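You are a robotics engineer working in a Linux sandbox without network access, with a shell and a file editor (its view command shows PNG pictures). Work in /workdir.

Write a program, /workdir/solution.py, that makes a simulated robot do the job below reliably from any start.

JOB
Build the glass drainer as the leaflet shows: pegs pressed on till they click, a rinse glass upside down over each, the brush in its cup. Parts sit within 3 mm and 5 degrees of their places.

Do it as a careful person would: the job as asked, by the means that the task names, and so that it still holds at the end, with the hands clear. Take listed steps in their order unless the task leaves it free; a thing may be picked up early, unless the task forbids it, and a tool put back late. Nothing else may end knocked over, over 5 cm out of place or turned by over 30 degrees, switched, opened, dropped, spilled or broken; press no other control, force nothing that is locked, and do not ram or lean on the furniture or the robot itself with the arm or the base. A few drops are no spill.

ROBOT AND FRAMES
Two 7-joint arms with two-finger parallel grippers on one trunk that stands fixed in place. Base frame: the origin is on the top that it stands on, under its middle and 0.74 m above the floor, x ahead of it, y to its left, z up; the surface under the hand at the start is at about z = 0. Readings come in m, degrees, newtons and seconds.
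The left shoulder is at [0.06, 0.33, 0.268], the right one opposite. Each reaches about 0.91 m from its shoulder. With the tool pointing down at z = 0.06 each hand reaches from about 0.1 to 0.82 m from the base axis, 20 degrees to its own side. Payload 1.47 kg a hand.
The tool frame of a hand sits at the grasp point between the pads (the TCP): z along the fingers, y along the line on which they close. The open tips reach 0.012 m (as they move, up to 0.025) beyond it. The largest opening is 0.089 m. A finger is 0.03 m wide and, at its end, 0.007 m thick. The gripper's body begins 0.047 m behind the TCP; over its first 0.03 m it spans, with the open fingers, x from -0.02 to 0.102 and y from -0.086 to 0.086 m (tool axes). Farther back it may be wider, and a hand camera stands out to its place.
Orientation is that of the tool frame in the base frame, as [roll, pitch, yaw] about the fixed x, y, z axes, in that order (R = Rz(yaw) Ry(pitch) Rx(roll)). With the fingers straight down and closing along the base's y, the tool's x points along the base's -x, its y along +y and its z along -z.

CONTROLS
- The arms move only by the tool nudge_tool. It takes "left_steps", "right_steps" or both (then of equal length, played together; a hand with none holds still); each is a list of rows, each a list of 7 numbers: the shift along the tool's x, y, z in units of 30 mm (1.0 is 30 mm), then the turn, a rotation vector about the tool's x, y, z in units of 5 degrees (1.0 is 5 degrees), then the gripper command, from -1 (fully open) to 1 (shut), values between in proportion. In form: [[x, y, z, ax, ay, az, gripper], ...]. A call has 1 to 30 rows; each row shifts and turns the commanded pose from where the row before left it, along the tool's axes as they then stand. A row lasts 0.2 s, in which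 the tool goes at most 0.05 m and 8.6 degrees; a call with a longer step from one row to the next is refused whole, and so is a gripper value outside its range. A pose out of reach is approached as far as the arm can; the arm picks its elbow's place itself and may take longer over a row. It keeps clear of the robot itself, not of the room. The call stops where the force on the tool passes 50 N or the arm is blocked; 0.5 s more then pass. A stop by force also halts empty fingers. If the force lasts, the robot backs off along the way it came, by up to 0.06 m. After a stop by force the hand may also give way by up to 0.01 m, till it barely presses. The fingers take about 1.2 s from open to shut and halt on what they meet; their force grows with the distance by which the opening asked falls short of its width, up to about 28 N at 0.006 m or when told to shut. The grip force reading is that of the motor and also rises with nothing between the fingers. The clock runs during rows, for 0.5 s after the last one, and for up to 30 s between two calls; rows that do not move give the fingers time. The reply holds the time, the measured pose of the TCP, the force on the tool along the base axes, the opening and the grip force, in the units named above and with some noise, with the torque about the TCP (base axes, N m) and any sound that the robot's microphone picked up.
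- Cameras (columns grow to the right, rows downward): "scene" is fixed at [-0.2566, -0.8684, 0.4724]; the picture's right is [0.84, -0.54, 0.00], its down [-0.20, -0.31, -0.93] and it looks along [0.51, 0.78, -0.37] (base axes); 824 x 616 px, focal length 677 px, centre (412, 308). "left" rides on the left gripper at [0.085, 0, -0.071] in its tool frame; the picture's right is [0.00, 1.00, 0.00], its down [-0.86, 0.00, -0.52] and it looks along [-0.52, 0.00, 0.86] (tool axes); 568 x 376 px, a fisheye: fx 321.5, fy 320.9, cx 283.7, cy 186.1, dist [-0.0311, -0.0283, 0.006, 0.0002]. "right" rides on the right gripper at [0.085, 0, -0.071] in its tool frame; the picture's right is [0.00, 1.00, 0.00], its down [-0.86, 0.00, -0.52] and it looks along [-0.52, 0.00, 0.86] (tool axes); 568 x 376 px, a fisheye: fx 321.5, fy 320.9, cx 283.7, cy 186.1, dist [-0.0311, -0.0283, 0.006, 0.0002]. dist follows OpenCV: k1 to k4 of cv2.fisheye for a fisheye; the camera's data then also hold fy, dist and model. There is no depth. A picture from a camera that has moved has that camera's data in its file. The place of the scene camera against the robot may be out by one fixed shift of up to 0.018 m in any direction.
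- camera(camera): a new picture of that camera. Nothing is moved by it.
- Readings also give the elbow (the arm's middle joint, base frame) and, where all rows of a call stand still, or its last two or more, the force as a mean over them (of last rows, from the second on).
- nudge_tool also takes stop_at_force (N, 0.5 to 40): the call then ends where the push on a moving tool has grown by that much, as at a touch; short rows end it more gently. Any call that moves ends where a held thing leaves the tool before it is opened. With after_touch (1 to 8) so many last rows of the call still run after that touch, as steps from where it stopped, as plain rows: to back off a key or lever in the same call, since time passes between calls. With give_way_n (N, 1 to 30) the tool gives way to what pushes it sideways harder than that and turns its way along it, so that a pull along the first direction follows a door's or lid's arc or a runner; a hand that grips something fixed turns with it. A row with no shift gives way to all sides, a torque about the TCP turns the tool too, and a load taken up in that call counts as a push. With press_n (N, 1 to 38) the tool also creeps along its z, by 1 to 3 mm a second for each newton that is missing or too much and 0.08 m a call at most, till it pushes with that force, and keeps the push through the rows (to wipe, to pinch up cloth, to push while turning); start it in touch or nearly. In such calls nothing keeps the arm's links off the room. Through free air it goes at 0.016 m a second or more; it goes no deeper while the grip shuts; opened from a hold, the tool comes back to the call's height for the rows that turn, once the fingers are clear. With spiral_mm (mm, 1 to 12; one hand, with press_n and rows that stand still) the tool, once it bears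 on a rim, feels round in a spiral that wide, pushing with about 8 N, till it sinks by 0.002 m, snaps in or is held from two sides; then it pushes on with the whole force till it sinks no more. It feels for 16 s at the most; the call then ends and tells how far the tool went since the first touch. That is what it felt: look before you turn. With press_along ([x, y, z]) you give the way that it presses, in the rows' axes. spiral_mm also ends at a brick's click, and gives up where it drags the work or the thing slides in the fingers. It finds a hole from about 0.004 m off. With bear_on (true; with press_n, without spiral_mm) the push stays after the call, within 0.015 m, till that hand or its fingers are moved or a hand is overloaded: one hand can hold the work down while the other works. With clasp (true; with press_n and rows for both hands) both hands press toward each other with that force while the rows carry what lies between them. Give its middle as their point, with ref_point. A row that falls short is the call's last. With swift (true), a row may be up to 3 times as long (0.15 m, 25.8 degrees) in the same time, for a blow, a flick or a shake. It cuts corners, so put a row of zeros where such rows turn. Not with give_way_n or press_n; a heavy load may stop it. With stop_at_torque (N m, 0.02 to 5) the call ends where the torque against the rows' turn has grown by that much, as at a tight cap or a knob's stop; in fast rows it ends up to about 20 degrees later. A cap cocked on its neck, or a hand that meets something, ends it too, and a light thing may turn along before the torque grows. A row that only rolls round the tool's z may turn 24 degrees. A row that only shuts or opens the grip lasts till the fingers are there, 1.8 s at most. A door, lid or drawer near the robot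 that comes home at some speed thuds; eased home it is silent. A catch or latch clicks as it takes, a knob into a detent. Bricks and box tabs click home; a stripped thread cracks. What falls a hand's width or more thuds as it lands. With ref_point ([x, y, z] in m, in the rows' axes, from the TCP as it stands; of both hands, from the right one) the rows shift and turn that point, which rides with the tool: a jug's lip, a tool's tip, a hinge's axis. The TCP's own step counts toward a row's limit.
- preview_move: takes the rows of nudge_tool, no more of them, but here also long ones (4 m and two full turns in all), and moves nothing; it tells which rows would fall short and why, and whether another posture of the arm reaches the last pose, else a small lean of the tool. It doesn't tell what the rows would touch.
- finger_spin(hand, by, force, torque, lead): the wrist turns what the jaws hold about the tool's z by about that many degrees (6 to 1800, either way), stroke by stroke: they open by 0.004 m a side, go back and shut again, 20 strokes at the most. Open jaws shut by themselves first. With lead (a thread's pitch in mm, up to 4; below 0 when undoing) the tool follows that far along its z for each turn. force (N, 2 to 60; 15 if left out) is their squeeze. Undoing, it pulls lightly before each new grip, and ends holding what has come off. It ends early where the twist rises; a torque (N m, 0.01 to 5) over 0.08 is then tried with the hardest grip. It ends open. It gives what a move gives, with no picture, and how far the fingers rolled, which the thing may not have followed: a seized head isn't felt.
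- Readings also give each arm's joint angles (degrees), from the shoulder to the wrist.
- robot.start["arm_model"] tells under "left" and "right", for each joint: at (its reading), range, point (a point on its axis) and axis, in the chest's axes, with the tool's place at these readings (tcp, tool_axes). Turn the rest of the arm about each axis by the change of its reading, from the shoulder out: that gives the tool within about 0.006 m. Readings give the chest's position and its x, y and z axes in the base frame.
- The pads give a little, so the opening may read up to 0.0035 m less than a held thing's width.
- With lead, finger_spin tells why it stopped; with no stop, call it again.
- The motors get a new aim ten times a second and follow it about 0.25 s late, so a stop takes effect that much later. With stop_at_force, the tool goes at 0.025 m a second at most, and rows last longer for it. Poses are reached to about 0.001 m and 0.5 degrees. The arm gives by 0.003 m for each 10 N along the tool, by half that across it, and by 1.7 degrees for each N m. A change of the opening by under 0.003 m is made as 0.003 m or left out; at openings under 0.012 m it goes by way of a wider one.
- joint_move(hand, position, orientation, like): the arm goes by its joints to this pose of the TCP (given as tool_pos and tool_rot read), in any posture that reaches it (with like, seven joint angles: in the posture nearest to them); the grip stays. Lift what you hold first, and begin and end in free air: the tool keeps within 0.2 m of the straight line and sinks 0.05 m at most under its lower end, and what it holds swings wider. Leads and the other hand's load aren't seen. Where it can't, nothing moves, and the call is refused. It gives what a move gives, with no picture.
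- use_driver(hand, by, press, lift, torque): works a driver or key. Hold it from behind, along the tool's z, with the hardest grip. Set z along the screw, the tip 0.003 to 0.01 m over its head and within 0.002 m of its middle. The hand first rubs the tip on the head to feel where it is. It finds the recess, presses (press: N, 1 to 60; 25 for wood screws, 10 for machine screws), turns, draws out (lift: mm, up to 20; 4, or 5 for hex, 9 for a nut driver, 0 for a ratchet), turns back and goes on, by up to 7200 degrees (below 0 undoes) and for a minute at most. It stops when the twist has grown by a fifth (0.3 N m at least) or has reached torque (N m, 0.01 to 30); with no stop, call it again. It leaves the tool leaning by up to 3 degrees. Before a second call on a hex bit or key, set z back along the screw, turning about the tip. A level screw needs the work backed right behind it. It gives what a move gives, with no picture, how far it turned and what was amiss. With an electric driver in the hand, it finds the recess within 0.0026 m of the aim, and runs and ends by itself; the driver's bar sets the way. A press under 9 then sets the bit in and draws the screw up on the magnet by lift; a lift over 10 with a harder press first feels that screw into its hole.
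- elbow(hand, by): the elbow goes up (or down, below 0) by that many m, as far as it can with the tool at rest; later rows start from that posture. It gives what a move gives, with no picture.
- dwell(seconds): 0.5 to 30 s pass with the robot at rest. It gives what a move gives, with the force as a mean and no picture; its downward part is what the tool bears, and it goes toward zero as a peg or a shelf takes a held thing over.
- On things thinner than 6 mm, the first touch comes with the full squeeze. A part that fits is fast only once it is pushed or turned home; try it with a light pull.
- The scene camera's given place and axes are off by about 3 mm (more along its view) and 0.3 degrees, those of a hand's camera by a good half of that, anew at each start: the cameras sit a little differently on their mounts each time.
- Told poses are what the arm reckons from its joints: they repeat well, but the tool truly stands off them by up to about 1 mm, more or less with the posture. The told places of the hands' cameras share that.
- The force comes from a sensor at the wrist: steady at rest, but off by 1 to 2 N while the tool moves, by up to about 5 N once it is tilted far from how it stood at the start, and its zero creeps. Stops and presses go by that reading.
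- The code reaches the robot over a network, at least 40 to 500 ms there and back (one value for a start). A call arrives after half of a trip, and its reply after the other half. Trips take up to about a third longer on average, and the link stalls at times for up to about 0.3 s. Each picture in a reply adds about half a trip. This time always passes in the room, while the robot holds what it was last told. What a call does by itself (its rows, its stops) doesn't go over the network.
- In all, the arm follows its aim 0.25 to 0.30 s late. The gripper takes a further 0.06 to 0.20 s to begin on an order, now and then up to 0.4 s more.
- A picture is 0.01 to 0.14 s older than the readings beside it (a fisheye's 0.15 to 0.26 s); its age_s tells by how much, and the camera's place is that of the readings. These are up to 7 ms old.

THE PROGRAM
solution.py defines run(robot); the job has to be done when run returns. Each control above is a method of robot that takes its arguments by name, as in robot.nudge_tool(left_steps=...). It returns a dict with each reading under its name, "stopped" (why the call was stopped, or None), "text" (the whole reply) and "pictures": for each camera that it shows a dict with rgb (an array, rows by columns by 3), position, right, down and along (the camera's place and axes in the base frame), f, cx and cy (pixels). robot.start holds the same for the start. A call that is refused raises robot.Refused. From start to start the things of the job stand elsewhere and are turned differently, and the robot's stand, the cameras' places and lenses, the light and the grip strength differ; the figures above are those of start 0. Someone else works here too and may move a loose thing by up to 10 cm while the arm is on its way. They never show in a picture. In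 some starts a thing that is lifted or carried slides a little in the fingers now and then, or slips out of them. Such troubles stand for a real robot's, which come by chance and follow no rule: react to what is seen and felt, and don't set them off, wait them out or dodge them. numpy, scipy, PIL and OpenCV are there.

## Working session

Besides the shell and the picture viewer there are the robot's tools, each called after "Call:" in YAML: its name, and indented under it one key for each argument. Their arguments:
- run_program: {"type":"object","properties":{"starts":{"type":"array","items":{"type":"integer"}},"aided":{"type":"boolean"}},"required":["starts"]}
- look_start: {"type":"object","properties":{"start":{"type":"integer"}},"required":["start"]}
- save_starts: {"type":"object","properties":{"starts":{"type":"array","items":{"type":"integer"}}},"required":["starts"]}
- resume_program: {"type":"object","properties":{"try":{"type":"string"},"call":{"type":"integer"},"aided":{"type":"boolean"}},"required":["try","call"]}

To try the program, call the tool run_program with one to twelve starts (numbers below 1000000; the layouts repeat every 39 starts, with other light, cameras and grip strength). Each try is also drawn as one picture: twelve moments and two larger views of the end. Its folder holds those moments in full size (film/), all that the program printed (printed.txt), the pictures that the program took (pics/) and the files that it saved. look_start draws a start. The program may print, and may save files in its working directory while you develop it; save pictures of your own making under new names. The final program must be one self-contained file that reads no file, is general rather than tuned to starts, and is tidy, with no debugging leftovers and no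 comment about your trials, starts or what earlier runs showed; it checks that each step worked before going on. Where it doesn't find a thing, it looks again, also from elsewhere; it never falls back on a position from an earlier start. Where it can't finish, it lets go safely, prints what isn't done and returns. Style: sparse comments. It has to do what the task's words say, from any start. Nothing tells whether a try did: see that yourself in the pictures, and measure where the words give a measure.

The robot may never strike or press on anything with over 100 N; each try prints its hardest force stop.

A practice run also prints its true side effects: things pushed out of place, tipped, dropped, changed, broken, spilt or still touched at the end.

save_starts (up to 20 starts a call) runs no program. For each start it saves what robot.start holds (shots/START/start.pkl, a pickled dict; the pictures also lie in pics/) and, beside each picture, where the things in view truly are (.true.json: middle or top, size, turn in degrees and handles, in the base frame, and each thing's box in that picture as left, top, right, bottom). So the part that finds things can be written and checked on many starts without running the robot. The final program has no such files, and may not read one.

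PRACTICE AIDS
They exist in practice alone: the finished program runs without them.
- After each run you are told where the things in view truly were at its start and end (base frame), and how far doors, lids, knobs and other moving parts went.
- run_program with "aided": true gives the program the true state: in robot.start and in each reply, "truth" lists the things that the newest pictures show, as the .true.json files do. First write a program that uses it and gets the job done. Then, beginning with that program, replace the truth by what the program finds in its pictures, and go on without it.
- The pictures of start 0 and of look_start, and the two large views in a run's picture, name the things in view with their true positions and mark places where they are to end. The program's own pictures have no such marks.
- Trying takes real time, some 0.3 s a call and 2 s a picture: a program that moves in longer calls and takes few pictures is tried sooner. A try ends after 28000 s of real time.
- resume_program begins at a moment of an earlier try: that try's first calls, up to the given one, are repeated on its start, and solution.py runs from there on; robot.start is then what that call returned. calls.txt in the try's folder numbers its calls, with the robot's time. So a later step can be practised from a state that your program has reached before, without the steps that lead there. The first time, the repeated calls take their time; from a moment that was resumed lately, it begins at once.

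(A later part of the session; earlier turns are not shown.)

View /workdir/runs/014_start29/film.png

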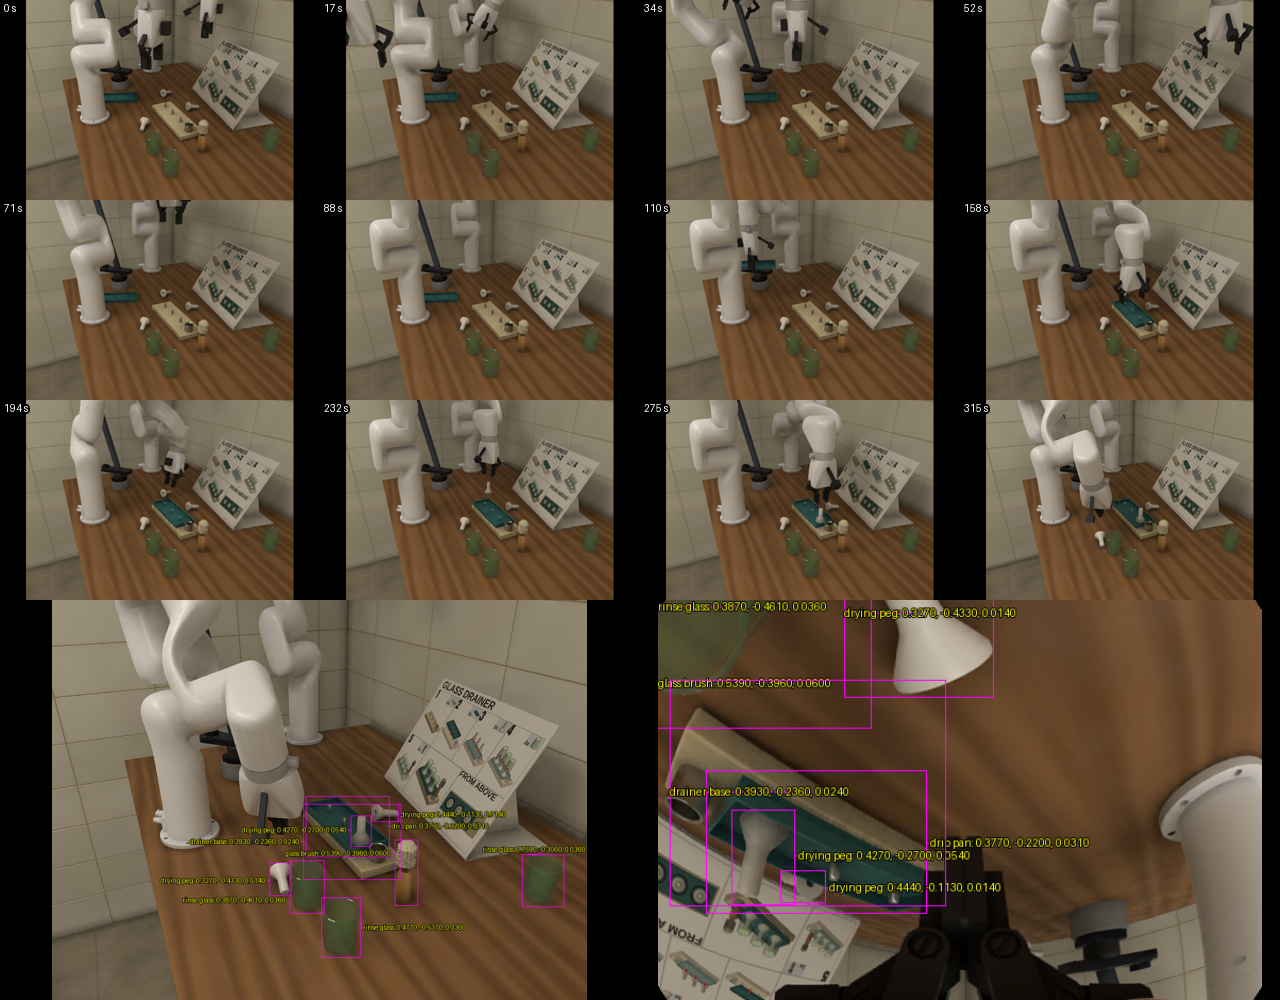

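```bash
cd /workdir; ls; ls src dev runs; wc -l src/*.py dev/*.py; cat dev/build.sh; cat src/00* src/10* src/20* src/30*
```

```text
__pycache__
dev
pics
runs
shots
solution.py
src
start0
view
dev:
build.sh
caps.py
fk0.py
geo.py
hook_log.py
hook_true.py
hook_x.py
k.py
layouts.py
mini.py
mont.py
offline.py
sheet.py

runs:
002_start1
004_start2
005_start2
006_start8
007_start2
008_start2
009_start2
010_start2
011_start0
011_start2
011_start29
012_start29
013_start29
014_start0
014_start16
014_start20
014_start21
014_start29
014_start7

src:
10_math.py
20_kin.py
30_parts.py
40_space.py
50_plan.py
55_ways.py
60_view.py
65_body.py
75_sight.py
80_job.py
   91 src/10_math.py
   88 src/20_kin.py
  149 src/30_parts.py
  135 src/40_space.py
  140 src/50_plan.py
  178 src/55_ways.py
  155 src/60_view.py
  138 src/65_body.py
   64 src/75_sight.py
  131 src/80_job.py
   36 dev/caps.py
   22 dev/fk0.py
   44 dev/geo.py
   73 dev/hook_log.py
   21 dev/hook_true.py
   27 dev/hook_x.py
  179 dev/k.py
   39 dev/layouts.py
   39 dev/mini.py
   16 dev/mont.py
   39 dev/offline.py
    9 dev/sheet.py
 1813 total
#!/bin/bash
# usage: dev/build.sh [hook ...]
cd /workdir; cat src/*.py > solution.py; for h in "$@"; do cat dev/hook_$h.py >> solution.py; done; python3 -m py_compile solution.py && wc -l solution.py
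import itertools

import cv2
import numpy as np
from scipy.optimize import least_squares
from scipy.spatial.transform import Rotation

X, Y, Z = np.eye(3)
HANDS = ("left", "right")
rad, deg, norm = np.radians, np.degrees, np.linalg.norm


# ---------------------------------------------------------------- poses

def other(hand):
    return "right" if hand == "left" else "left"


def unit(v):
    return v / (norm(v, axis=-1, keepdims=True) + 1e-12)


def wrap(a):
    return (a + np.pi) % (2 * np.pi) - np.pi


def rot(axis, angle):
    """Rotation matrices about base axis 0, 1 or 2, for any array of angles."""
    c, s = np.cos(angle), np.sin(angle)
    i, j = (axis + 1) % 3, (axis + 2) % 3
    R = np.zeros(np.shape(angle) + (3, 3))
    R[..., axis, axis] = 1
    R[..., i, i] = R[..., j, j] = c
    R[..., i, j], R[..., j, i] = -s, s
    return R


def pose(p=(0, 0, 0), R=np.eye(3)):
    T = np.zeros(np.broadcast_shapes(np.shape(p)[:-1], np.shape(R)[:-2]) + (4, 4))
    T[..., :3, :3], T[..., :3, 3], T[..., 3, 3] = R, p, 1
    return T


def turn(axis, degrees):
    return pose(R=rot(axis, rad(degrees)))


def spin(rotvec):
    return pose(R=Rotation.from_rotvec(rotvec).as_matrix())


def inv(T):
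    return np.linalg.inv(T)


def apply(T, points):
    return np.asarray(points) @ T[:3, :3].T + T[:3, 3]


def rotvec(T):
    return Rotation.from_matrix(T[..., :3, :3]).as_rotvec()


def gap(A, B):
    """Distance and angle (degrees) between two poses."""
    return norm(A[:3, 3] - B[:3, 3]), deg(norm(rotvec(inv(A) @ B)))


def between(A, B, t):
    return pose(A[:3, 3] + t * (B[:3, 3] - A[:3, 3]), (A @ spin(t * rotvec(inv(A) @ B)))[:3, :3])


def heading(v):
    return deg(np.arctan2(v[1], v[0]))


def lean(T):
    """Degrees between a pose's z axis and the vertical."""
    return deg(np.arccos(np.clip(T[2, 2], -1, 1)))


def swing(a, b):
    """The least turn that takes direction a to direction b."""
    axis = np.cross(a, b)
    if norm(axis) < 1e-9:
        axis = np.cross(a, X if abs(a[0]) < 0.9 else Y)
    return spin(unit(axis) * np.arccos(np.clip(unit(a) @ unit(b), -1, 1)))


DOWN = turn(0, 180)


# ---------------------------------------------------------------- arm kinematics

SHOULDER = {"left": np.array([0.06, 0.33, 0.268]), "right": np.array([0.06, -0.33, 0.268])}
LINK_SHIFT = np.array([(0, 0, 0), (0, 0, 0), (0, -0.293, 0), (0.0525, 0, 0),
                       (0.0775, -0.3425, 0), (0, 0, 0), (0.076, 0.097, 0)])
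LINK_TWIST = rot(0, rad([0, -90, 90, 90, 90, 90, -90]))
TOOL_LENGTH = 0.1498
JOINT_SIGN = {"left": np.array([-1, 1, -1, -1, -1, 1, -1]), "right": np.array([1, 1, 1, -1, 1, 1, 1])}
JOINT_ZERO = np.array([0, 0, 0, 180, 0, 0, 0])
Q_MIN = rad([-175, -116, -175, -1, -175, -95, -175])
Q_MAX = rad([175, 118, 175, 157, 175, 178, 175])


def from_reading(hand, angles):
    return rad(JOINT_SIGN[hand] * np.array(angles) + JOINT_ZERO)


def to_reading(hand, q):
    return (deg(q) - JOINT_ZERO) * JOINT_SIGN[hand]


def link_poses(hand, q):
    """Poses (..., 7, 4, 4) of six links and the tool."""
    steps = pose(LINK_SHIFT, LINK_TWIST @ rot(2, q))
    steps[..., 0, :3, 3] = SHOULDER[hand]
    for i in range(1, 7):
        steps[..., i, :, :] = steps[..., i - 1, :, :] @ steps[..., i, :, :]
    steps[..., 6, :3, 3] += TOOL_LENGTH * steps[..., 6, :3, 2]
    return steps


def tool_pose(hand, q):
    return link_poses(hand, q)[..., 6, :, :]


def jacobian(links):
    axes, points = links[..., :3, 2], links[..., :3, 3]
    return np.concatenate([np.cross(axes, points[..., 6:, :] - points), axes], -1).swapaxes(-1, -2)


def postures(hand, T, step=4.0, margin=8.0):
    """All postures for the tool poses T (n, 4, 4), swept over the last joint: (pose index, joints)."""
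    q7 = rad(np.arange(-174, 175, step))
    R6 = T[:, None, :3, :3] @ (rot(2, -q7) @ LINK_TWIST[6].T)
    span = (T[:, :3, 3] - TOOL_LENGTH * T[:, :3, 2] - SHOULDER[hand])[:, None] - R6 @ LINK_SHIFT[6]
    up, out, drop, fore = 0.293, 0.0525, 0.0775, 0.3425
    a, b = 2 * (out * drop - up * fore), 2 * (out * fore + up * drop)
    cos = ((span ** 2).sum(-1) - up ** 2 - out ** 2 - drop ** 2 - fore ** 2) / np.hypot(a, b)
    q4 = np.arctan2(b, a) - np.arccos(np.clip(cos, -1, 1))
    side = drop + out * np.cos(q4) + up * np.sin(q4)
    along = fore + out * np.sin(q4) - up * np.cos(q4)
    local = np.einsum("nkij,nki->nkj", R6, span)
    n, k = np.nonzero((abs(cos) < 1) & (abs(local[..., 2]) < side))
    q4, side, along, local, R6, q7 = q4[n, k], side[n, k], along[n, k], local[n, k], R6[n, k], q7[k]
    found = []
    first = np.arcsin(local[:, 2] / side)
    for q5 in (first, wrap(np.pi - first)):
        q6 = wrap(np.arctan2(along, side * np.cos(q5)) - np.arctan2(local[:, 1], local[:, 0]))
        wrist = LINK_TWIST[3] @ rot(2, q4) @ LINK_TWIST[4] @ rot(2, q5) @ LINK_TWIST[5] @ rot(2, q6)
        R3 = R6 @ wrist.swapaxes(1, 2)
        q1, q3 = np.arctan2(R3[:, 1, 2], R3[:, 0, 2]), np.arctan2(R3[:, 2, 1], -R3[:, 2, 0])
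        q2 = np.arccos(np.clip(R3[:, 2, 2], -1, 1))
        found.append(np.stack([q1, q2, q3, q4, q5, q6, q7], 1))
        found.append(np.stack([wrap(q1 + np.pi), -q2, wrap(q3 + np.pi), q4, q5, q6, q7], 1))
    q, n = np.concatenate(found), np.tile(n, 4)
    keep = within_limits(q, margin)
    return n[keep], q[keep]


def within_limits(q, margin):
    return ((q > Q_MIN + rad(margin)) & (q < Q_MAX - rad(margin))).all(-1)


def follow(hand, q, T):
    """Postures (n, 7) near q that reach the poses T, and whether they do."""
    q = np.array(q)
    for _ in range(7):
        links = link_poses(hand, q)
        tool = links[:, 6]
        error = np.concatenate([T[..., :3, 3] - tool[:, :3, 3], rotvec(T @ inv(tool))], 1)
        if abs(error).max() < 2e-5:
            break
        J = jacobian(links)
        step = J.swapaxes(1, 2) @ np.linalg.solve(J @ J.swapaxes(1, 2) + 1e-5 * np.eye(6), error[..., None])
        q += np.clip(step[..., 0], -0.3, 0.3)
    return q, abs(error).max(1) < 3e-4


# ---------------------------------------------------------------- the kit (m; origins at the foot's middle)

BASE_TOP, PAN_FLOOR, PAN_X = 0.022, 0.0035, -0.022
PINS, PIN_TOP = (-0.092, -0.022, 0.048), 0.046
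CUP_X, CUP_TOP = 0.112, 0.048
LEAFLET = pose([0, -0.02, 0.1325]) @ turn(0, 60)


def box(half, z0, z1, x=0.0):
    return np.array([(x + i * half[0], j * half[1], z) for i in (-1, 1) for j in (-1, 1) for z in (z0, z1)])


def lathe(*profile, x=0.0):
    a = np.linspace(0, 2 * np.pi, 48, endpoint=False)
    return np.concatenate([np.stack([x + r * np.cos(a), r * np.sin(a), z + 0 * a], 1) for z, r in profile])


# Convex pieces of each thing, as the cameras see them.
SHAPES = {
    "base": [box((0.134, 0.047), 0, BASE_TOP), lathe((BASE_TOP, 0.0175), (CUP_TOP, 0.0175), x=CUP_X)]
            + [lathe((BASE_TOP, 0.005), (PIN_TOP, 0.005), x=x) for x in PINS],
    "pan": [box((0.107, 0.042), 0, 0.017)],
    "peg": [lathe((0, 0.0195), (0.003, 0.0195), (0.021, 0.0085)),
            lathe((0.021, 0.0085), (0.052, 0.0083), (0.055, 0.0068), (0.056, 0.005))],
    "glass": [lathe((0, 0.023), (0.072, 0.028))],
    "brush": [lathe((0.070, 0.014), (0.076, 0.016), (0.112, 0.016), (0.120, 0.010)),
              lathe((0, 0.013), (0.062, 0.013))],
    "leaflet": [apply(LEAFLET, box((0.21, 0.153), -0.002, 0.002)), box((0.21, 0.096), 0, 0.003)],
}

# Solids that the arms keep off: pose, half sizes, and the radius added round the z axis.
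SOLIDS = {
    "base": [(pose([0, 0, 0.011]), (0.136, 0.048, 0.011), 0), (pose([CUP_X, 0, 0.03]), (0, 0, 0.018), 0.018),
             (pose([PAN_X, 0, 0.03]), (0.07, 0, 0.018), 0.005)],
    "pan": [(pose([0, 0, 0.0085]), (0.108, 0.042, 0.0085), 0)],
    "peg": [(pose([0, 0, 0.008]), (0, 0, 0.008), 0.0195), (pose([0, 0, 0.036]), (0, 0, 0.02), 0.009)],
    "glass": [(pose([0, 0, 0.015]), (0, 0, 0.015), 0.0255), (pose([0, 0, 0.051]), (0, 0, 0.021), 0.0285)],
    "brush": [(pose([0, 0, 0.06]), (0, 0, 0.06), 0.016)],
    "leaflet": [(LEAFLET, (0.212, 0.155, 0.005), 0), (pose([0, 0.05, 0.08]), (0.21, 0.05, 0.08), 0),
                (pose([0, 0, 0.002]), (0.21, 0.096, 0.002), 0)],
    "trunk": [(pose([0, 0, 0.045]), (0, 0, 0.045), 0.052), (pose([-0.015, 0, 0.105]), (0.1, 0.035, 0.02), 0),
              (pose([-0.127, 0, 0.6]) @ turn(1, -14.3), (0, 0, 0.52), 0.026)],
    "pedestal": [(pose([0, 0, 0.08]), (0, 0, 0.08), 0.049), (pose([0, 0, 0.005]), (0, 0, 0.005), 0.064),
                 (pose([-0.07, 0, 0.035]), (0.04, 0.028, 0.022), 0)],
}

# Balls (x, y, z, radius) that stand for a thing while it is carried.
BALLS = {
    "pan": np.array([(x, y, 0.0085, 0.013) for x in np.linspace(-0.099, 0.099, 7) for y in (-0.033, 0, 0.033)]),
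    "peg": np.array([(0, 0, 0.006, 0.02), (0, 0, 0.03, 0.011), (0, 0, 0.048, 0.011)]),
    "glass": np.array([(0, 0, 0.014, 0.027), (0, 0, 0.036, 0.028), (0, 0, 0.06, 0.031)]),
    "brush": np.array([(0, 0, z, 0.017) for z in np.linspace(0.008, 0.11, 6)]),
}
MIDDLE = {"base": 0.009, "pan": 0.0085, "peg": 0.028, "glass": 0.036, "brush": 0.06, "leaflet": 0.13}

# The ways in which a thing can rest on the bench, as its lean in degrees.
RESTS = {"base": (0,), "leaflet": (0,), "pan": (0, 180), "peg": (102.5, 0), "glass": (0, 180, 86), "brush": (0, 88)}

# Where the parts go, in the base's frame and in the leaflet's order.
SEATS = {
    "pan": [pose([PAN_X, 0, BASE_TOP])],
    "peg": [pose([x, 0, BASE_TOP + PAN_FLOOR]) for x in PINS],
    "glass": [pose([x, 0, BASE_TOP + PAN_FLOOR + 0.072]) @ DOWN for x in PINS],
    "brush": [pose([CUP_X, 0, BASE_TOP])],
}


def lowest(kind, T):
    return (np.concatenate(SHAPES[kind]) @ T[2, :3]).min() + T[2, 3]


def resting(kind, tilt, xy=(0, 0), yaw=0.0):
    """Pose of a thing that rests on the bench with its middle over xy."""
    T = turn(2, yaw) @ turn(1, tilt) @ pose([0, 0, -MIDDLE[kind]])
    return pose([xy[0], xy[1], -lowest(kind, T)]) @ T


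class Thing:
    def __init__(self, kind, T):
        self.kind, self.T, self.seat = kind, T, None

    @property
    def middle(self):
        return apply(self.T, MIDDLE[self.kind] * Z)

    @property
    def rest(self):
        return min(RESTS[self.kind], key=lambda tilt: abs(tilt - lean(self.T)))


# ---------------------------------------------------------------- grips

FULL_OPENING = 0.089


def tip_reach(opening):
    """How far the fingertips stand beyond the TCP."""
    return np.sqrt(0.055 ** 2 - (opening / 2 - 0.009) ** 2) - 0.030


class Grip:
    """The tool's pose in a part's frame, the width held, the opening to come with and a cost."""

    def __init__(self, tips, width, opening, cost):
        self.T = tips @ pose(-tip_reach(width) * Z)
        self.width, self.opening, self.cost = width, opening, cost


def end_grips(at, facing, width, opening, tilts):
    """Grips along a round part's axis; a tilt above 0 lifts the hand camera."""
    return [Grip(pose(at * Z) @ facing @ turn(1, -t), width, opening, abs(t) / 20) for t in tilts]


def side_grips(kind, tilt, at, height, width, opening, tilts):
    """Grips across a lying part, the fingers' lowest corner at this height over the bench."""
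    T = resting(kind, tilt)
    found = []
    for t, yaw in itertools.product(tilts, (0, 180)):
        tips = turn(1, t) @ turn(2, yaw) @ DOWN
        tips[:3, 3] = apply(T, at * Z)[0] - 0.004 * np.sin(rad(t)), 0, height + 0.0145 * abs(np.sin(rad(t)))
        found.append(Grip(inv(T) @ tips, width, opening, abs(t) / 60))
    return found


def pan_grips():
    found = []
    for t, yaw in itertools.product((0, 15, -15, 30, -30), (0, 180)):
        lift = 0.0145 * abs(np.sin(rad(t)))
        facing = turn(2, yaw) @ DOWN @ turn(1, -t)
        for x in (0, -0.03, 0.03):
            cost = abs(t) / 15 + abs(x) * 40
            found.append(Grip(pose([x, 0, 0.002 + lift]) @ facing, 0.084, FULL_OPENING, cost))
    return found


GRIPS = {
    ("pan", 0): pan_grips(),
    ("pan", 180): [],
    ("peg", 0): end_grips(0.026, DOWN, 0.017, 0.045, (0,)) + end_grips(0.032, DOWN, 0.017, 0.045, (15, -15, 25)),
    ("peg", 102.5): side_grips("peg", 102.5, 0.042, 0.0015, 0.017, 0.04, (35, 25, 15, 0, -15, 45, 55)),
    ("glass", 0): end_grips(0.048, DOWN, 0.056, 0.08, (0,)) + end_grips(0.053, DOWN, 0.056, 0.08, (15, -15, 30, -30)),
    ("glass", 180): end_grips(0.028, np.eye(4), 0.05, 0.074, (0,))
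                    + end_grips(0.023, np.eye(4), 0.05, 0.074, (15, -15, 25, -25)),
    ("glass", 86): side_grips("glass", 86, 0.056, 0.014, 0.056, 0.08, (0, 20, -20)),
    ("brush", 0): end_grips(0.088, DOWN, 0.032, 0.06, (0,)) + end_grips(0.092, DOWN, 0.032, 0.06, (15, -15, 30, -30, 45)),
    ("brush", 88): side_grips("brush", 88, 0.04, 0.003, 0.026, 0.05, (0, 20, -20)),
}
cat: 'src/00*': No such file or directory
```

```bash
cd /workdir; cat src/40* src/50* src/55*
```

```text
# ---------------------------------------------------------------- the robot's shape and free space

# Capsules of the right arm (link, end, end, radius); the left arm is its mirror image.
CAPSULES = [
    (0, (0, 0, -0.08), (0, -0.012, 0), 0.051), (0, (0, 0.03, 0), (0, 0.03, 0), 0.05),
    (1, (0, 0, 0.075), (0, -0.11, 0.075), 0.051), (1, (0, -0.11, 0.035), (0, -0.11, 0), 0.049),
    (1, (0, -0.15, 0), (0, -0.19, 0), 0.048),
    (2, (0.017, 0.004, -0.067), (0.0525, 0.012, 0), 0.048), (2, (0.0525, -0.03, 0), (0.0525, -0.03, 0), 0.047),
    (3, (0, 0, 0.075), (0.0775, -0.07, 0.075), 0.047), (3, (0.0775, -0.07, 0.037), (0.0775, -0.07, 0), 0.046),
    (3, (0.0775, -0.105, 0), (0.0775, -0.175, 0), 0.044),
    (4, (0, 0, -0.135), (0, 0.06, -0.06), 0.04), (4, (0, 0.06, -0.03), (0, 0.06, 0), 0.039),
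    (5, (0, 0, -0.02), (0, 0, 0.02), 0.041), (5, (0.04, 0, 0), (0.08, -0.004, 0), 0.042),
    (5, (0.076, 0.04, 0), (0.076, 0.075, 0), 0.041),
]
PALM = np.array([(0, y, -0.07, 0.03) for y in (-0.03, 0, 0.03)]
                + [(0, y, z, r) for y in (-0.02, 0.02) for z, r in ((-0.1, 0.038), (-0.13, 0.041))]
                + [(0, y, -0.16, 0.015) for y in (-0.042, 0.042)]
                + [(-0.045, 0, z, 0.023) for z in (-0.094, -0.111)]
                + [(0.092, 0, -0.083, 0.023), (0.066, 0, -0.104, 0.013), (0.046, 0, -0.117, 0.013)])


def arm_balls(hand):
    links, balls = [], []
    for link, a, b, radius in CAPSULES:
        mirror = np.ones(3)
        mirror[1 + link % 2] = -1 if hand == "left" else 1
        for p in np.linspace(a, b, 1 + int(np.ceil(norm(np.subtract(a, b)) / 0.042))):
            links.append(link)
            balls.append([*(p * mirror), radius])
    return np.array(links), np.array(balls)


ARM_BALLS = {hand: arm_balls(hand) for hand in HANDS}


def hand_balls(opening):
    y, tip = opening / 2, tip_reach(opening)
    finger = [(x, y + 0.0035, tip - back, 0.0045) for x in (-0.011, 0, 0.011) for back in (0.0045, 0.016)]
    finger += [(x, y + 0.006, tip - 0.03, 0.007) for x in (-0.009, 0.009)]
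    finger += [(0, y + 0.016, tip - 0.052, 0.016), (0, y + 0.03, tip - 0.064, 0.013),
               (0, y / 2 + 0.04, tip / 2 - 0.079, 0.013)]
    return np.concatenate([PALM, finger, np.array(finger) * (1, -1, 1, 1)])


def move_balls(T, balls):
    """Balls (m, 4) placed by the poses T (n, 4, 4): (n, m, 4)."""
    centres = balls[:, :3] @ T[:, :3, :3].swapaxes(1, 2) + T[:, None, :3, 3]
    return np.concatenate([centres, np.broadcast_to(balls[:, 3:], centres.shape[:2] + (1,))], 2)


def link_balls(hand, links):
    index, balls = ARM_BALLS[hand]
    frames = links[:, index]
    centres = np.einsum("nmij,mj->nmi", frames[..., :3, :3], balls[:, :3]) + frames[..., :3, 3]
    return np.concatenate([centres, np.broadcast_to(balls[:, 3:], centres.shape[:2] + (1,))], 2)


def body_balls(hand, q, tool_balls):
    links = link_poses(hand, q)
    return np.concatenate([link_balls(hand, links), move_balls(links[:, 6], tool_balls)], 1)


def ball_gaps(a, b):
    """Gaps between each ball of a (..., m, 4) and each of b (..., k, 4)."""
    pa, pb = a[..., :3], b[..., :3]
    squares = (pa ** 2).sum(-1)[..., None] + (pb ** 2).sum(-1)[..., None, :] - 2 * pa @ pb.swapaxes(-1, -2)
    return np.sqrt(np.maximum(squares, 0)) - a[..., 3:] - b[..., None, :, 3]


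class Solids:
    def __init__(self, things):
        items = [(inv(thing.T @ T), half, radius) for thing in things for T, half, radius in SOLIDS[thing.kind]]
        self.rows = np.concatenate([T[:3] for T, _, _ in items]).astype(np.float32)
        self.half = np.array([half for _, half, _ in items], np.float32)
        self.radius = np.array([radius for _, _, radius in items], np.float32)

    def distance(self, points):
        local = points.astype(np.float32) @ self.rows[:, :3].T + self.rows[:, 3]
        out = abs(local.reshape(points.shape[:-1] + (-1, 3))) - self.half
        wide = np.hypot(np.maximum(out[..., 0], 0), np.maximum(out[..., 1], 0)) - self.radius
        return np.hypot(np.maximum(wide, 0), np.maximum(out[..., 2], 0)).min(-1)


FIXTURES = [Thing("trunk", np.eye(4))] + [Thing("pedestal", pose(SHOULDER[h] * (1, 1, 0))) for h in HANDS]
FIXTURE_BALLS = np.array([(*SHOULDER[h][:2], z, 0.055) for h in HANDS for z in (0.01, 0.05, 0.1, 0.15)]
                         + [(0, 0, z, 0.055) for z in (0.02, 0.06)]
                         + [(x, 0, 0.105, 0.04) for x in np.linspace(-0.1, 0.07, 5)]
                         + [(0.026 - 0.255 * z, 0, z, 0.028) for z in np.arange(0.14, 0.7, 0.03)])


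class Space:
    """How much room one arm has, with a given opening and load, among the things and the other arm."""

    def __init__(self, world, hand, opening, load=None, skip=(), neighbour=None):
        self.world, self.hand = world, hand
        self.fingers = hand_balls(opening)
        self.load = np.zeros((0, 4)) if load is None else load
        self.solids = Solids(FIXTURES + [t for t in world.things if t not in skip])
        if neighbour is None:
            neighbour = np.array([(*(SHOULDER[other(hand)] + z * Z), 0.06) for z in np.arange(-0.08, 0.25, 0.04)])
        self.neighbour = neighbour

    def gaps(self, balls):
        near = np.minimum(self.solids.distance(balls[..., :3]), self.world.beyond(balls[..., :3])) - balls[..., 3]
        return np.minimum(near, ball_gaps(balls, self.neighbour).min(-1))

    def hand_room(self, T):
        """Room round the hand alone; fingertips may come down to the bench."""
        balls = move_balls(T, self.fingers)
        over = balls[..., 2] - balls[..., 3] + np.where(balls[..., 3] < 0.005, 0.05, 0.002)
        return np.minimum(self.gaps(balls), over).min(1)

    def arm_room(self, links):
        """Room round the links, and between the hand and its own arm."""
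        index = ARM_BALLS[self.hand][0]
        arm = link_balls(self.hand, links)
        outer = arm[:, index >= 1]
        room = np.minimum(self.gaps(outer[:, 2:]).min(1), (outer[..., 2] - outer[..., 3]).min(1))
        tool = move_balls(links[:, 6], np.concatenate([self.fingers[self.fingers[:, 3] > 0.006], self.load]))
        room = np.minimum(room, ball_gaps(arm[:, index <= 3], tool).min((1, 2)))
        room = np.minimum(room, ball_gaps(arm[:, index == 4], tool).min((1, 2)) + 0.012)
        room = np.minimum(room, ball_gaps(arm[:, index <= 1], arm[:, index >= 4]).min((1, 2)))
        room = np.minimum(room, ball_gaps(arm[:, index == 0], arm[:, index == 3]).min((1, 2)))
        return np.minimum(room, ball_gaps(arm[:, index <= 1], self.neighbour).min((1, 2)))

    def room(self, q):
        """Room round everything that moves in free air; a load also has to stay over the bench."""
        links = link_poses(self.hand, q)
        balls = move_balls(links[:, 6], np.concatenate([self.fingers, self.load]))
        room = np.minimum(self.gaps(balls), balls[..., 2] - balls[..., 3]).min(1)
        if len(self.load):
            room = np.minimum(room, self.world.inside(balls[:, -1, :3]))
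        return np.minimum(room, self.arm_room(links))


# ---------------------------------------------------------------- planning

HAND_ROOM, ARM_ROOM, TRAVEL_ROOM, TRAVEL_HEIGHT = 0.005, 0.016, 0.026, 0.135
JOINT_PACE = np.array([1.0, 1.0, 0.8, 0.8, 0.5, 0.5, 0.25])


def strain(q):
    """Cost of postures: low for an elbow that is up, with all joints well inside their ranges."""
    edge = np.minimum(q - Q_MIN, Q_MAX - q)
    cost = (np.maximum(0, 1 - edge / rad(25)) ** 2).sum(-1) * 1.5
    cost += 0.5 * q[..., 2] ** 2 + 0.15 * q[..., 4] ** 2 + 0.6 * np.maximum(0, -q[..., 1] - 0.5) ** 2
    return cost + 1.5 * np.maximum(0, 1 - abs(q[..., 5]) / rad(30)) ** 2 + 1.0 * (q[..., 5] < 0)


def effort(a, b):
    return norm((a - b) * JOINT_PACE, axis=-1)


class Reach:
    """A tool pose, the hover pose from which a straight move gets there, and the postures at both."""

    def __init__(self, index, T, hover, q, q_hover, cost):
        self.index, self.T, self.hover, self.q, self.q_hover, self.cost = index, T, hover, q, q_hover, cost


def reaches(space, T, back, costs=0.0, near=None, count=1, step=4.0, each=1):
    """The best few ways to reach any of the tool poses T, each coming from T shifted by back."""
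    back, costs = np.broadcast_to(back, (len(T), 3)), np.broadcast_to(costs, len(T))
    stages = (0.25, 0.5, 0.75, 1.0) if back.any() else ()
    index = np.nonzero(norm(T[:, :3, 3] - 0.247 * T[:, :3, 2] - SHOULDER[space.hand], axis=1) < 0.735)[0]
    if not len(index):
        return []
    room = np.min([space.hand_room(pose(back[index] * s) @ T[index]) for s in (0, *stages)], 0)
    index, room = index[room > HAND_ROOM], room[room > HAND_ROOM]
    n, q = postures(space.hand, T[index], step)
    cost = costs[index[n]] + strain(q) + 2.5 * np.maximum(0, 1 - room[n] / 0.03) ** 2
    if near is not None:
        cost += 0.25 * effort(q, near)
    order = np.argsort(cost)
    order = order[cost[order] < cost.min(initial=0) + 9]
    found, used = [], np.zeros(len(T), int)
    while len(order) and len(found) < count:
        batch, order = order[:120], order[120:]
        room = space.arm_room(link_poses(space.hand, q[batch]))
        batch, room = batch[room > ARM_ROOM], room[room > ARM_ROOM]
        at, good, which = q[batch], np.ones(len(batch), bool), index[n[batch]]
        if not len(batch):
            continue
        for s in stages:
            after, reached = follow(space.hand, at, pose(back[which] * s) @ T[which])
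            room = np.minimum(room, space.arm_room(link_poses(space.hand, after)))
            good &= reached & within_limits(after, 6) & (abs(after - at).max(1) < rad(16))
            at = after
        good &= (room > ARM_ROOM) & (space.room(at) > 0.012)
        total = cost[batch] + 1.5 * np.maximum(0, 1 - room / 0.05) ** 2
        for i in np.argsort(total):
            k = which[i]
            if good[i] and used[k] < each:
                used[k] += 1
                found.append(Reach(k, T[k], pose(back[k]) @ T[k], q[batch[i]], at[i], total[i]))
        order = order[used[index[n[order]]] < each]
    return sorted(found, key=lambda r: r.cost)[:count]


def line(a, b):
    return np.linspace(a, b, 2 + int(effort(a, b) / 0.035))


def route(space, start, goal, rng):
    """Postures to pass on the way from start to goal, above the parts on the bench where it can; or None."""
    def height(q):
        balls = move_balls(tool_pose(space.hand, q), np.concatenate([space.fingers, space.load]))
        return (balls[..., 2] - balls[..., 3]).min(1)

    def free(a, b, floor=0.0):
        q = line(a, b)
        need = np.minimum(ends[0] - 0.002 + 0.08 * effort(q, start), ends[1] - 0.002 + 0.08 * effort(q, goal))
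        need = np.minimum(need, TRAVEL_ROOM)
        parts = (np.s_[len(q) // 8::6], np.s_[:])
        return height(q).min() > floor and all((space.room(q[s]) > need[s]).all() for s in parts)

    def raised(q):
        missing = TRAVEL_HEIGHT - height(q[None])[0]
        for lift in (missing + 0.03, missing, missing / 2) if missing > 0.01 else ():
            up, reached = follow(space.hand, q[None], pose(lift * Z)[None] @ tool_pose(space.hand, q))
            if reached[0] and within_limits(up[0], 6) and free(q, up[0]):
                return up[0]
        return q

    def shortened(path, floor):
        out, i = [] if a is start else [a], 0
        while i < len(path) - 1:
            i = next((j for j in range(len(path) - 1, i + 1, -1) if free(path[i], path[j], floor)), i + 1)
            out.append(path[i])
        return out if b is goal else out + [goal]

    ends = space.room(np.array([start, goal]))
    if gap(*tool_pose(space.hand, np.array([start, goal])))[0] < 0.1 and free(start, goal):
        return [goal]
    a, b = raised(start), raised(goal)
    floor = min(TRAVEL_HEIGHT, *height(np.array([a, b]))) - 0.015
    if free(a, b, floor):
        return shortened([a, b], floor)
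    low, high = Q_MIN + rad(10), Q_MAX - rad(10)
    spread = np.linspace(0.1, 0.6, 400)[:, None] / np.sqrt(JOINT_PACE)
    vias = np.clip(a + (b - a) * rng.uniform(0.2, 0.8, (400, 1)) + rng.normal(size=(400, 7)) * spread, low, high)
    vias = vias[space.room(vias) > TRAVEL_ROOM + 0.01]
    length = effort(vias, a) + effort(vias, b) + 2 * tool_pose(space.hand, vias)[:, 2, 3]
    for via in vias[np.argsort(length)[:60]]:
        if free(a, via, floor) and free(via, b, floor):
            return shortened([a, via, b], floor)
    trees = [([a], [None]), ([b], [None])]
    for i in range(900):
        aim = np.clip((a + b) / 2 + rng.normal(size=7) * (0.5 + i / 600) / np.sqrt(JOINT_PACE), low, high)
        for side, longest in ((i % 2, 0.5), (1 - i % 2, 9.0)):
            nodes, parents = trees[side]
            k = int(np.argmin(effort(np.array(nodes), aim)))
            aim = nodes[k] + (aim - nodes[k]) * min(1, longest / (effort(aim, nodes[k]) + 1e-9))
            if not free(nodes[k], aim, floor / 2):
                break
            nodes.append(aim)
            parents.append(k)
        else:
            halves = []
            for nodes, parents in trees:
                k, half = len(nodes) - 1, []
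                while k is not None:
                    half.append(nodes[k])
                    k = parents[k]
                halves.append(half)
            return shortened(halves[0][::-1] + halves[1][1:], floor / 2)
    return None


def legs(a, b):
    """A joint-space line cut into pieces short enough for joint_move to keep the posture."""
    longest = rad([40, 35, 45, 35, 45, 40, 90] if min(a[5], b[5]) > rad(10) else [16, 16, 20, 16, 24, 20, 40])
    count = max(1, int(np.ceil((abs(b - a) / longest).max())))
    return np.linspace(a, b, count + 1)[1:]

# ---------------------------------------------------------------- ways to get a part to its seat

HOVER = 0.075
UPRIGHT = {"pan": 0, "peg": 0, "glass": 180, "brush": 0}


def symmetries(kind, rest):
    if kind == "pan":
        return turn(2, np.array([0, 180]))
    return turn(2, np.arange(0, 360, 15) if rest in (0, 180) else np.zeros(1))


def load_balls(kind, G):
    """Balls of a part in the tool's frame, where G is the tool's pose in the part's."""
    return move_balls(inv(G)[None], BALLS[kind])[0]


def release_opening(width):
    return min(width + 0.014, FULL_OPENING)


class Way:
    """Who takes a part and how, and what follows: a seat, a hand-over and a seat, or a stop on the bench."""

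    def __init__(self, thing, hand, grip, pick, cost, seat=None, second=None, stop=None):
        self.thing, self.hand, self.grip, self.pick, self.cost = thing, hand, grip, pick, cost
        self.seat, self.second, self.stop = seat, second, stop


class Planner:
    def __init__(self, world):
        self.world = world
        self.rng = np.random.default_rng(0)
        self.refused = []

    def allowed(self, hand, found):
        def bad(reach):
            return any(h == hand and effort(q, reach.q_hover) < 0.25 for h, q in self.refused)
        return [reach for reach in found if not bad(reach)]

    def best(self, space, T, back, costs=0.0, near=None, count=1):
        spare = 2 * len(self.refused)
        return self.allowed(space.hand, reaches(space, T, back, costs, near, count + spare, each=1 + spare))[:count]

    def picks(self, thing, hand, grip, skip=(), near=None, count=1):
        T = thing.T @ symmetries(thing.kind, thing.rest) @ grip.T
        back = HOVER * unit(Z - T[:, :3, 2] * (thing.kind != "pan"))
        space = Space(self.world, hand, grip.opening, skip=(thing, *skip))
        return self.best(space, T, back, near=near, count=count)

    def placings(self, thing, hand, G, width, seat, skip=(), near=None, count=1):
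        T = self.world.base.T @ SEATS[thing.kind][seat] @ symmetries(thing.kind, 0) @ G
        under = [t for t in self.world.things if thing.kind == "glass" and t.kind == "peg" and t.seat == seat]
        if thing.kind == "pan":
            under = [self.world.base]
        space = Space(self.world, hand, release_opening(width), skip=(thing, *under, *skip))
        return self.best(space, T, (0.085 if thing.kind == "glass" else 0.06) * Z, near=near, count=count)

    def meetings(self, thing, giver, G, width, grip, skip=(), count=1):
        """Pairs of reaches at which the other hand can take a part from the giver with this grip."""
        taker, n = other(giver), 500
        place = self.rng.uniform((0.2, -0.2, 0.14), (0.48, 0.2, 0.3), (n, 3))
        yaw = heading(SHOULDER[giver] - SHOULDER[taker]) + self.rng.uniform(-60, 60, n)
        roll = self.rng.uniform(0, 360, n)
        taking = pose(place) @ turn(2, yaw) @ turn(1, self.rng.uniform(45, 135, n)) @ turn(2, roll)
        opening = release_opening(width)
        rolls = [turn(2, heading(G[:3, 1]) - heading(grip.T[:3, 1]) + a) @ grip.T for a in (90, -90)]
        rolls = [S for S in rolls if min(
            ball_gaps(move_balls(G[None], hand_balls(a)), move_balls(S[None], hand_balls(b))).min()
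            for a, b in ((width, grip.opening), (width, grip.width), (opening, grip.width))) > 0.004]
        if not rolls:
            return []
        giving = taking @ inv(np.array(rolls)[np.arange(n) % len(rolls)]) @ G
        cost = 4 * place[:, 2] + 1.0 * (1 - abs(giving[:, 2, 1])) * (1 - giving[:, 2, 2] ** 2)
        for hand, T in ((giver, giving), (taker, taking)):
            index, q = postures(hand, T, 8.0, 15)
            least = np.full(n, np.inf)
            np.minimum.at(least, index, strain(q))
            cost += least
        skip, found = (thing, *skip), []
        for i in np.argsort(cost)[:60]:
            if not np.isfinite(cost[i]) or len(found) >= count:
                break
            space = Space(self.world, giver, opening, skip=skip)
            for give in self.best(space, giving[i:i + 1], -0.06 * giving[i, :3, 2]):
                arm = link_balls(giver, link_poses(giver, np.array([give.q, give.q_hover]))).reshape(-1, 4)
                space = Space(self.world, taker, grip.opening, skip=skip, neighbour=arm)
                loaded = Space(self.world, giver, width, load_balls(thing.kind, G), skip)
                for take in self.best(space, taking[i:i + 1], -0.07 * taking[i, :3, 2]):
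                    if min(space.room(take.q[None])[0], loaded.room(give.q[None])[0]) > TRAVEL_ROOM:
                        found.append((give, take))
        return found

    def stops(self, thing, hand, G, width, rest, skip=(), near=None, count=4):
        """Ways to set a held part down on a free spot in this rest: (reach, pose of the part)."""
        kind, skip = thing.kind, (thing, *skip)
        spots, room = self.world.spots(skip)
        span = np.array([norm(spots - SHOULDER[h][:2], axis=1) for h in (hand, other(hand))])
        weight = {"glass": 1.0, "pan": 0.5}.get(kind, 0.15)
        cost = 40 * np.maximum(0, 0.12 - room) + 10 * np.maximum(0, abs(span[0] - 0.45) - 0.13)
        cost += 10 * weight * np.maximum(0, abs(span[1] - 0.45) - 0.13)
        cost[room < (0.13 if kind == "pan" else 0.07)] = np.inf
        space = Space(self.world, hand, release_opening(width), skip=skip)
        found = []
        for _ in range(10):
            k = int(np.argmin(cost))
            if not np.isfinite(cost[k]) or len(found) >= count:
                break
            final = resting(kind, rest, spots[k])
            if rest in (0, 180):
                final = final @ turn(2, -heading(G[:3, 1]) + 90)
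            poses, costs = [], []
            slant = (0, 10, 18) if kind == "peg" and rest == 0 and lean(G @ DOWN) > 40 else (0,)
            for s, yaw in itertools.product(slant, range(0, 360, 15)):
                pivot = pose([*spots[k], 0])
                T = pivot @ turn(2, yaw) @ inv(pivot) @ final
                T = T @ spin(rad(s) * unit(np.cross(-G[:3, 2], Z))) if s else T
                poses.append(pose(-lowest(kind, T) * Z) @ T)
                costs.append(s / 12)
            for reach in self.best(space, np.array(poses) @ G, 0.06 * Z, np.array(costs), near):
                reach.cost += cost[k]
                P = poses[reach.index]
                found.append((reach, resting(kind, rest, spots[k], heading(P[:3, 1]) - 90)))
            cost[norm(spots - spots[k], axis=1) < 0.09] = np.inf
        return sorted(found, key=lambda f: f[0].cost)

    def takings(self, thing, skip):
        found = []
        for hand in HANDS:
            mine = []
            for grip in sorted(GRIPS[thing.kind, thing.rest], key=lambda g: g.cost):
                if len(mine) >= 4 and thing.rest in (0, 180):
                    break
                mine += [Way(thing, hand, grip, r, r.cost + grip.cost) for r in self.picks(thing, hand, grip, skip)]
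            found += mine
        return sorted(found, key=lambda way: way.cost)

    def finish(self, thing, takings, seat, skip):
        """The best way to the seat that needs no stop."""
        kind, found = thing.kind, []
        if thing.rest == UPRIGHT[kind]:
            for way in takings:
                if not found or way.cost + way.grip.cost < min(w.cost for w in found):
                    for put in self.placings(thing, way.hand, way.grip.T, way.grip.width, seat, skip):
                        cost = way.cost + put.cost + way.grip.cost
                        found.append(Way(thing, way.hand, way.grip, way.pick, cost, seat))
        elif kind in ("glass", "brush"):
            for hand in HANDS:
                mine = [way for way in takings if way.hand == hand]
                puts = [(put.cost + 2 * grip.cost, grip) for grip in GRIPS[kind, UPRIGHT[kind]] if mine
                        for put in self.placings(thing, other(hand), grip.T, grip.width, seat, skip)]
                pairs = [(way.cost + cost, way, grip) for way in mine for cost, grip in puts]
                for cost, way, grip in sorted(pairs, key=lambda p: p[0])[:3]:
                    if self.meetings(thing, hand, way.grip.T, way.grip.width, grip, skip):
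                        found.append(Way(thing, hand, way.grip, way.pick, cost, seat, grip))
                        break
        return min(found, key=lambda way: way.cost, default=None)

    def way(self, thing, seat, stops, skip=()):
        """The best way to the seat with this many stops on the bench, or None."""
        takings = self.takings(thing, skip)
        if not stops:
            return self.finish(thing, takings, seat, skip)
        stand = thing.kind == "peg" and thing.rest != 0 and stops == 1
        found = []
        for way in takings[:8 if stand else 3]:
            if found and way.cost > min(w.cost for w in found) - 1:
                break
            rest = 0 if stand else thing.rest
            for put, T in self.stops(thing, way.hand, way.grip.T, way.grip.width, rest, skip, count=2 if stand else 4):
                after = self.way(Thing(thing.kind, T), seat, stops - 1, (thing, *skip))
                if after:
                    cost = way.cost + put.cost + after.cost
                    found.append(Way(thing, way.hand, way.grip, way.pick, cost, stop=(put, rest)))
                    break
        return min(found, key=lambda way: way.cost, default=None)
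```

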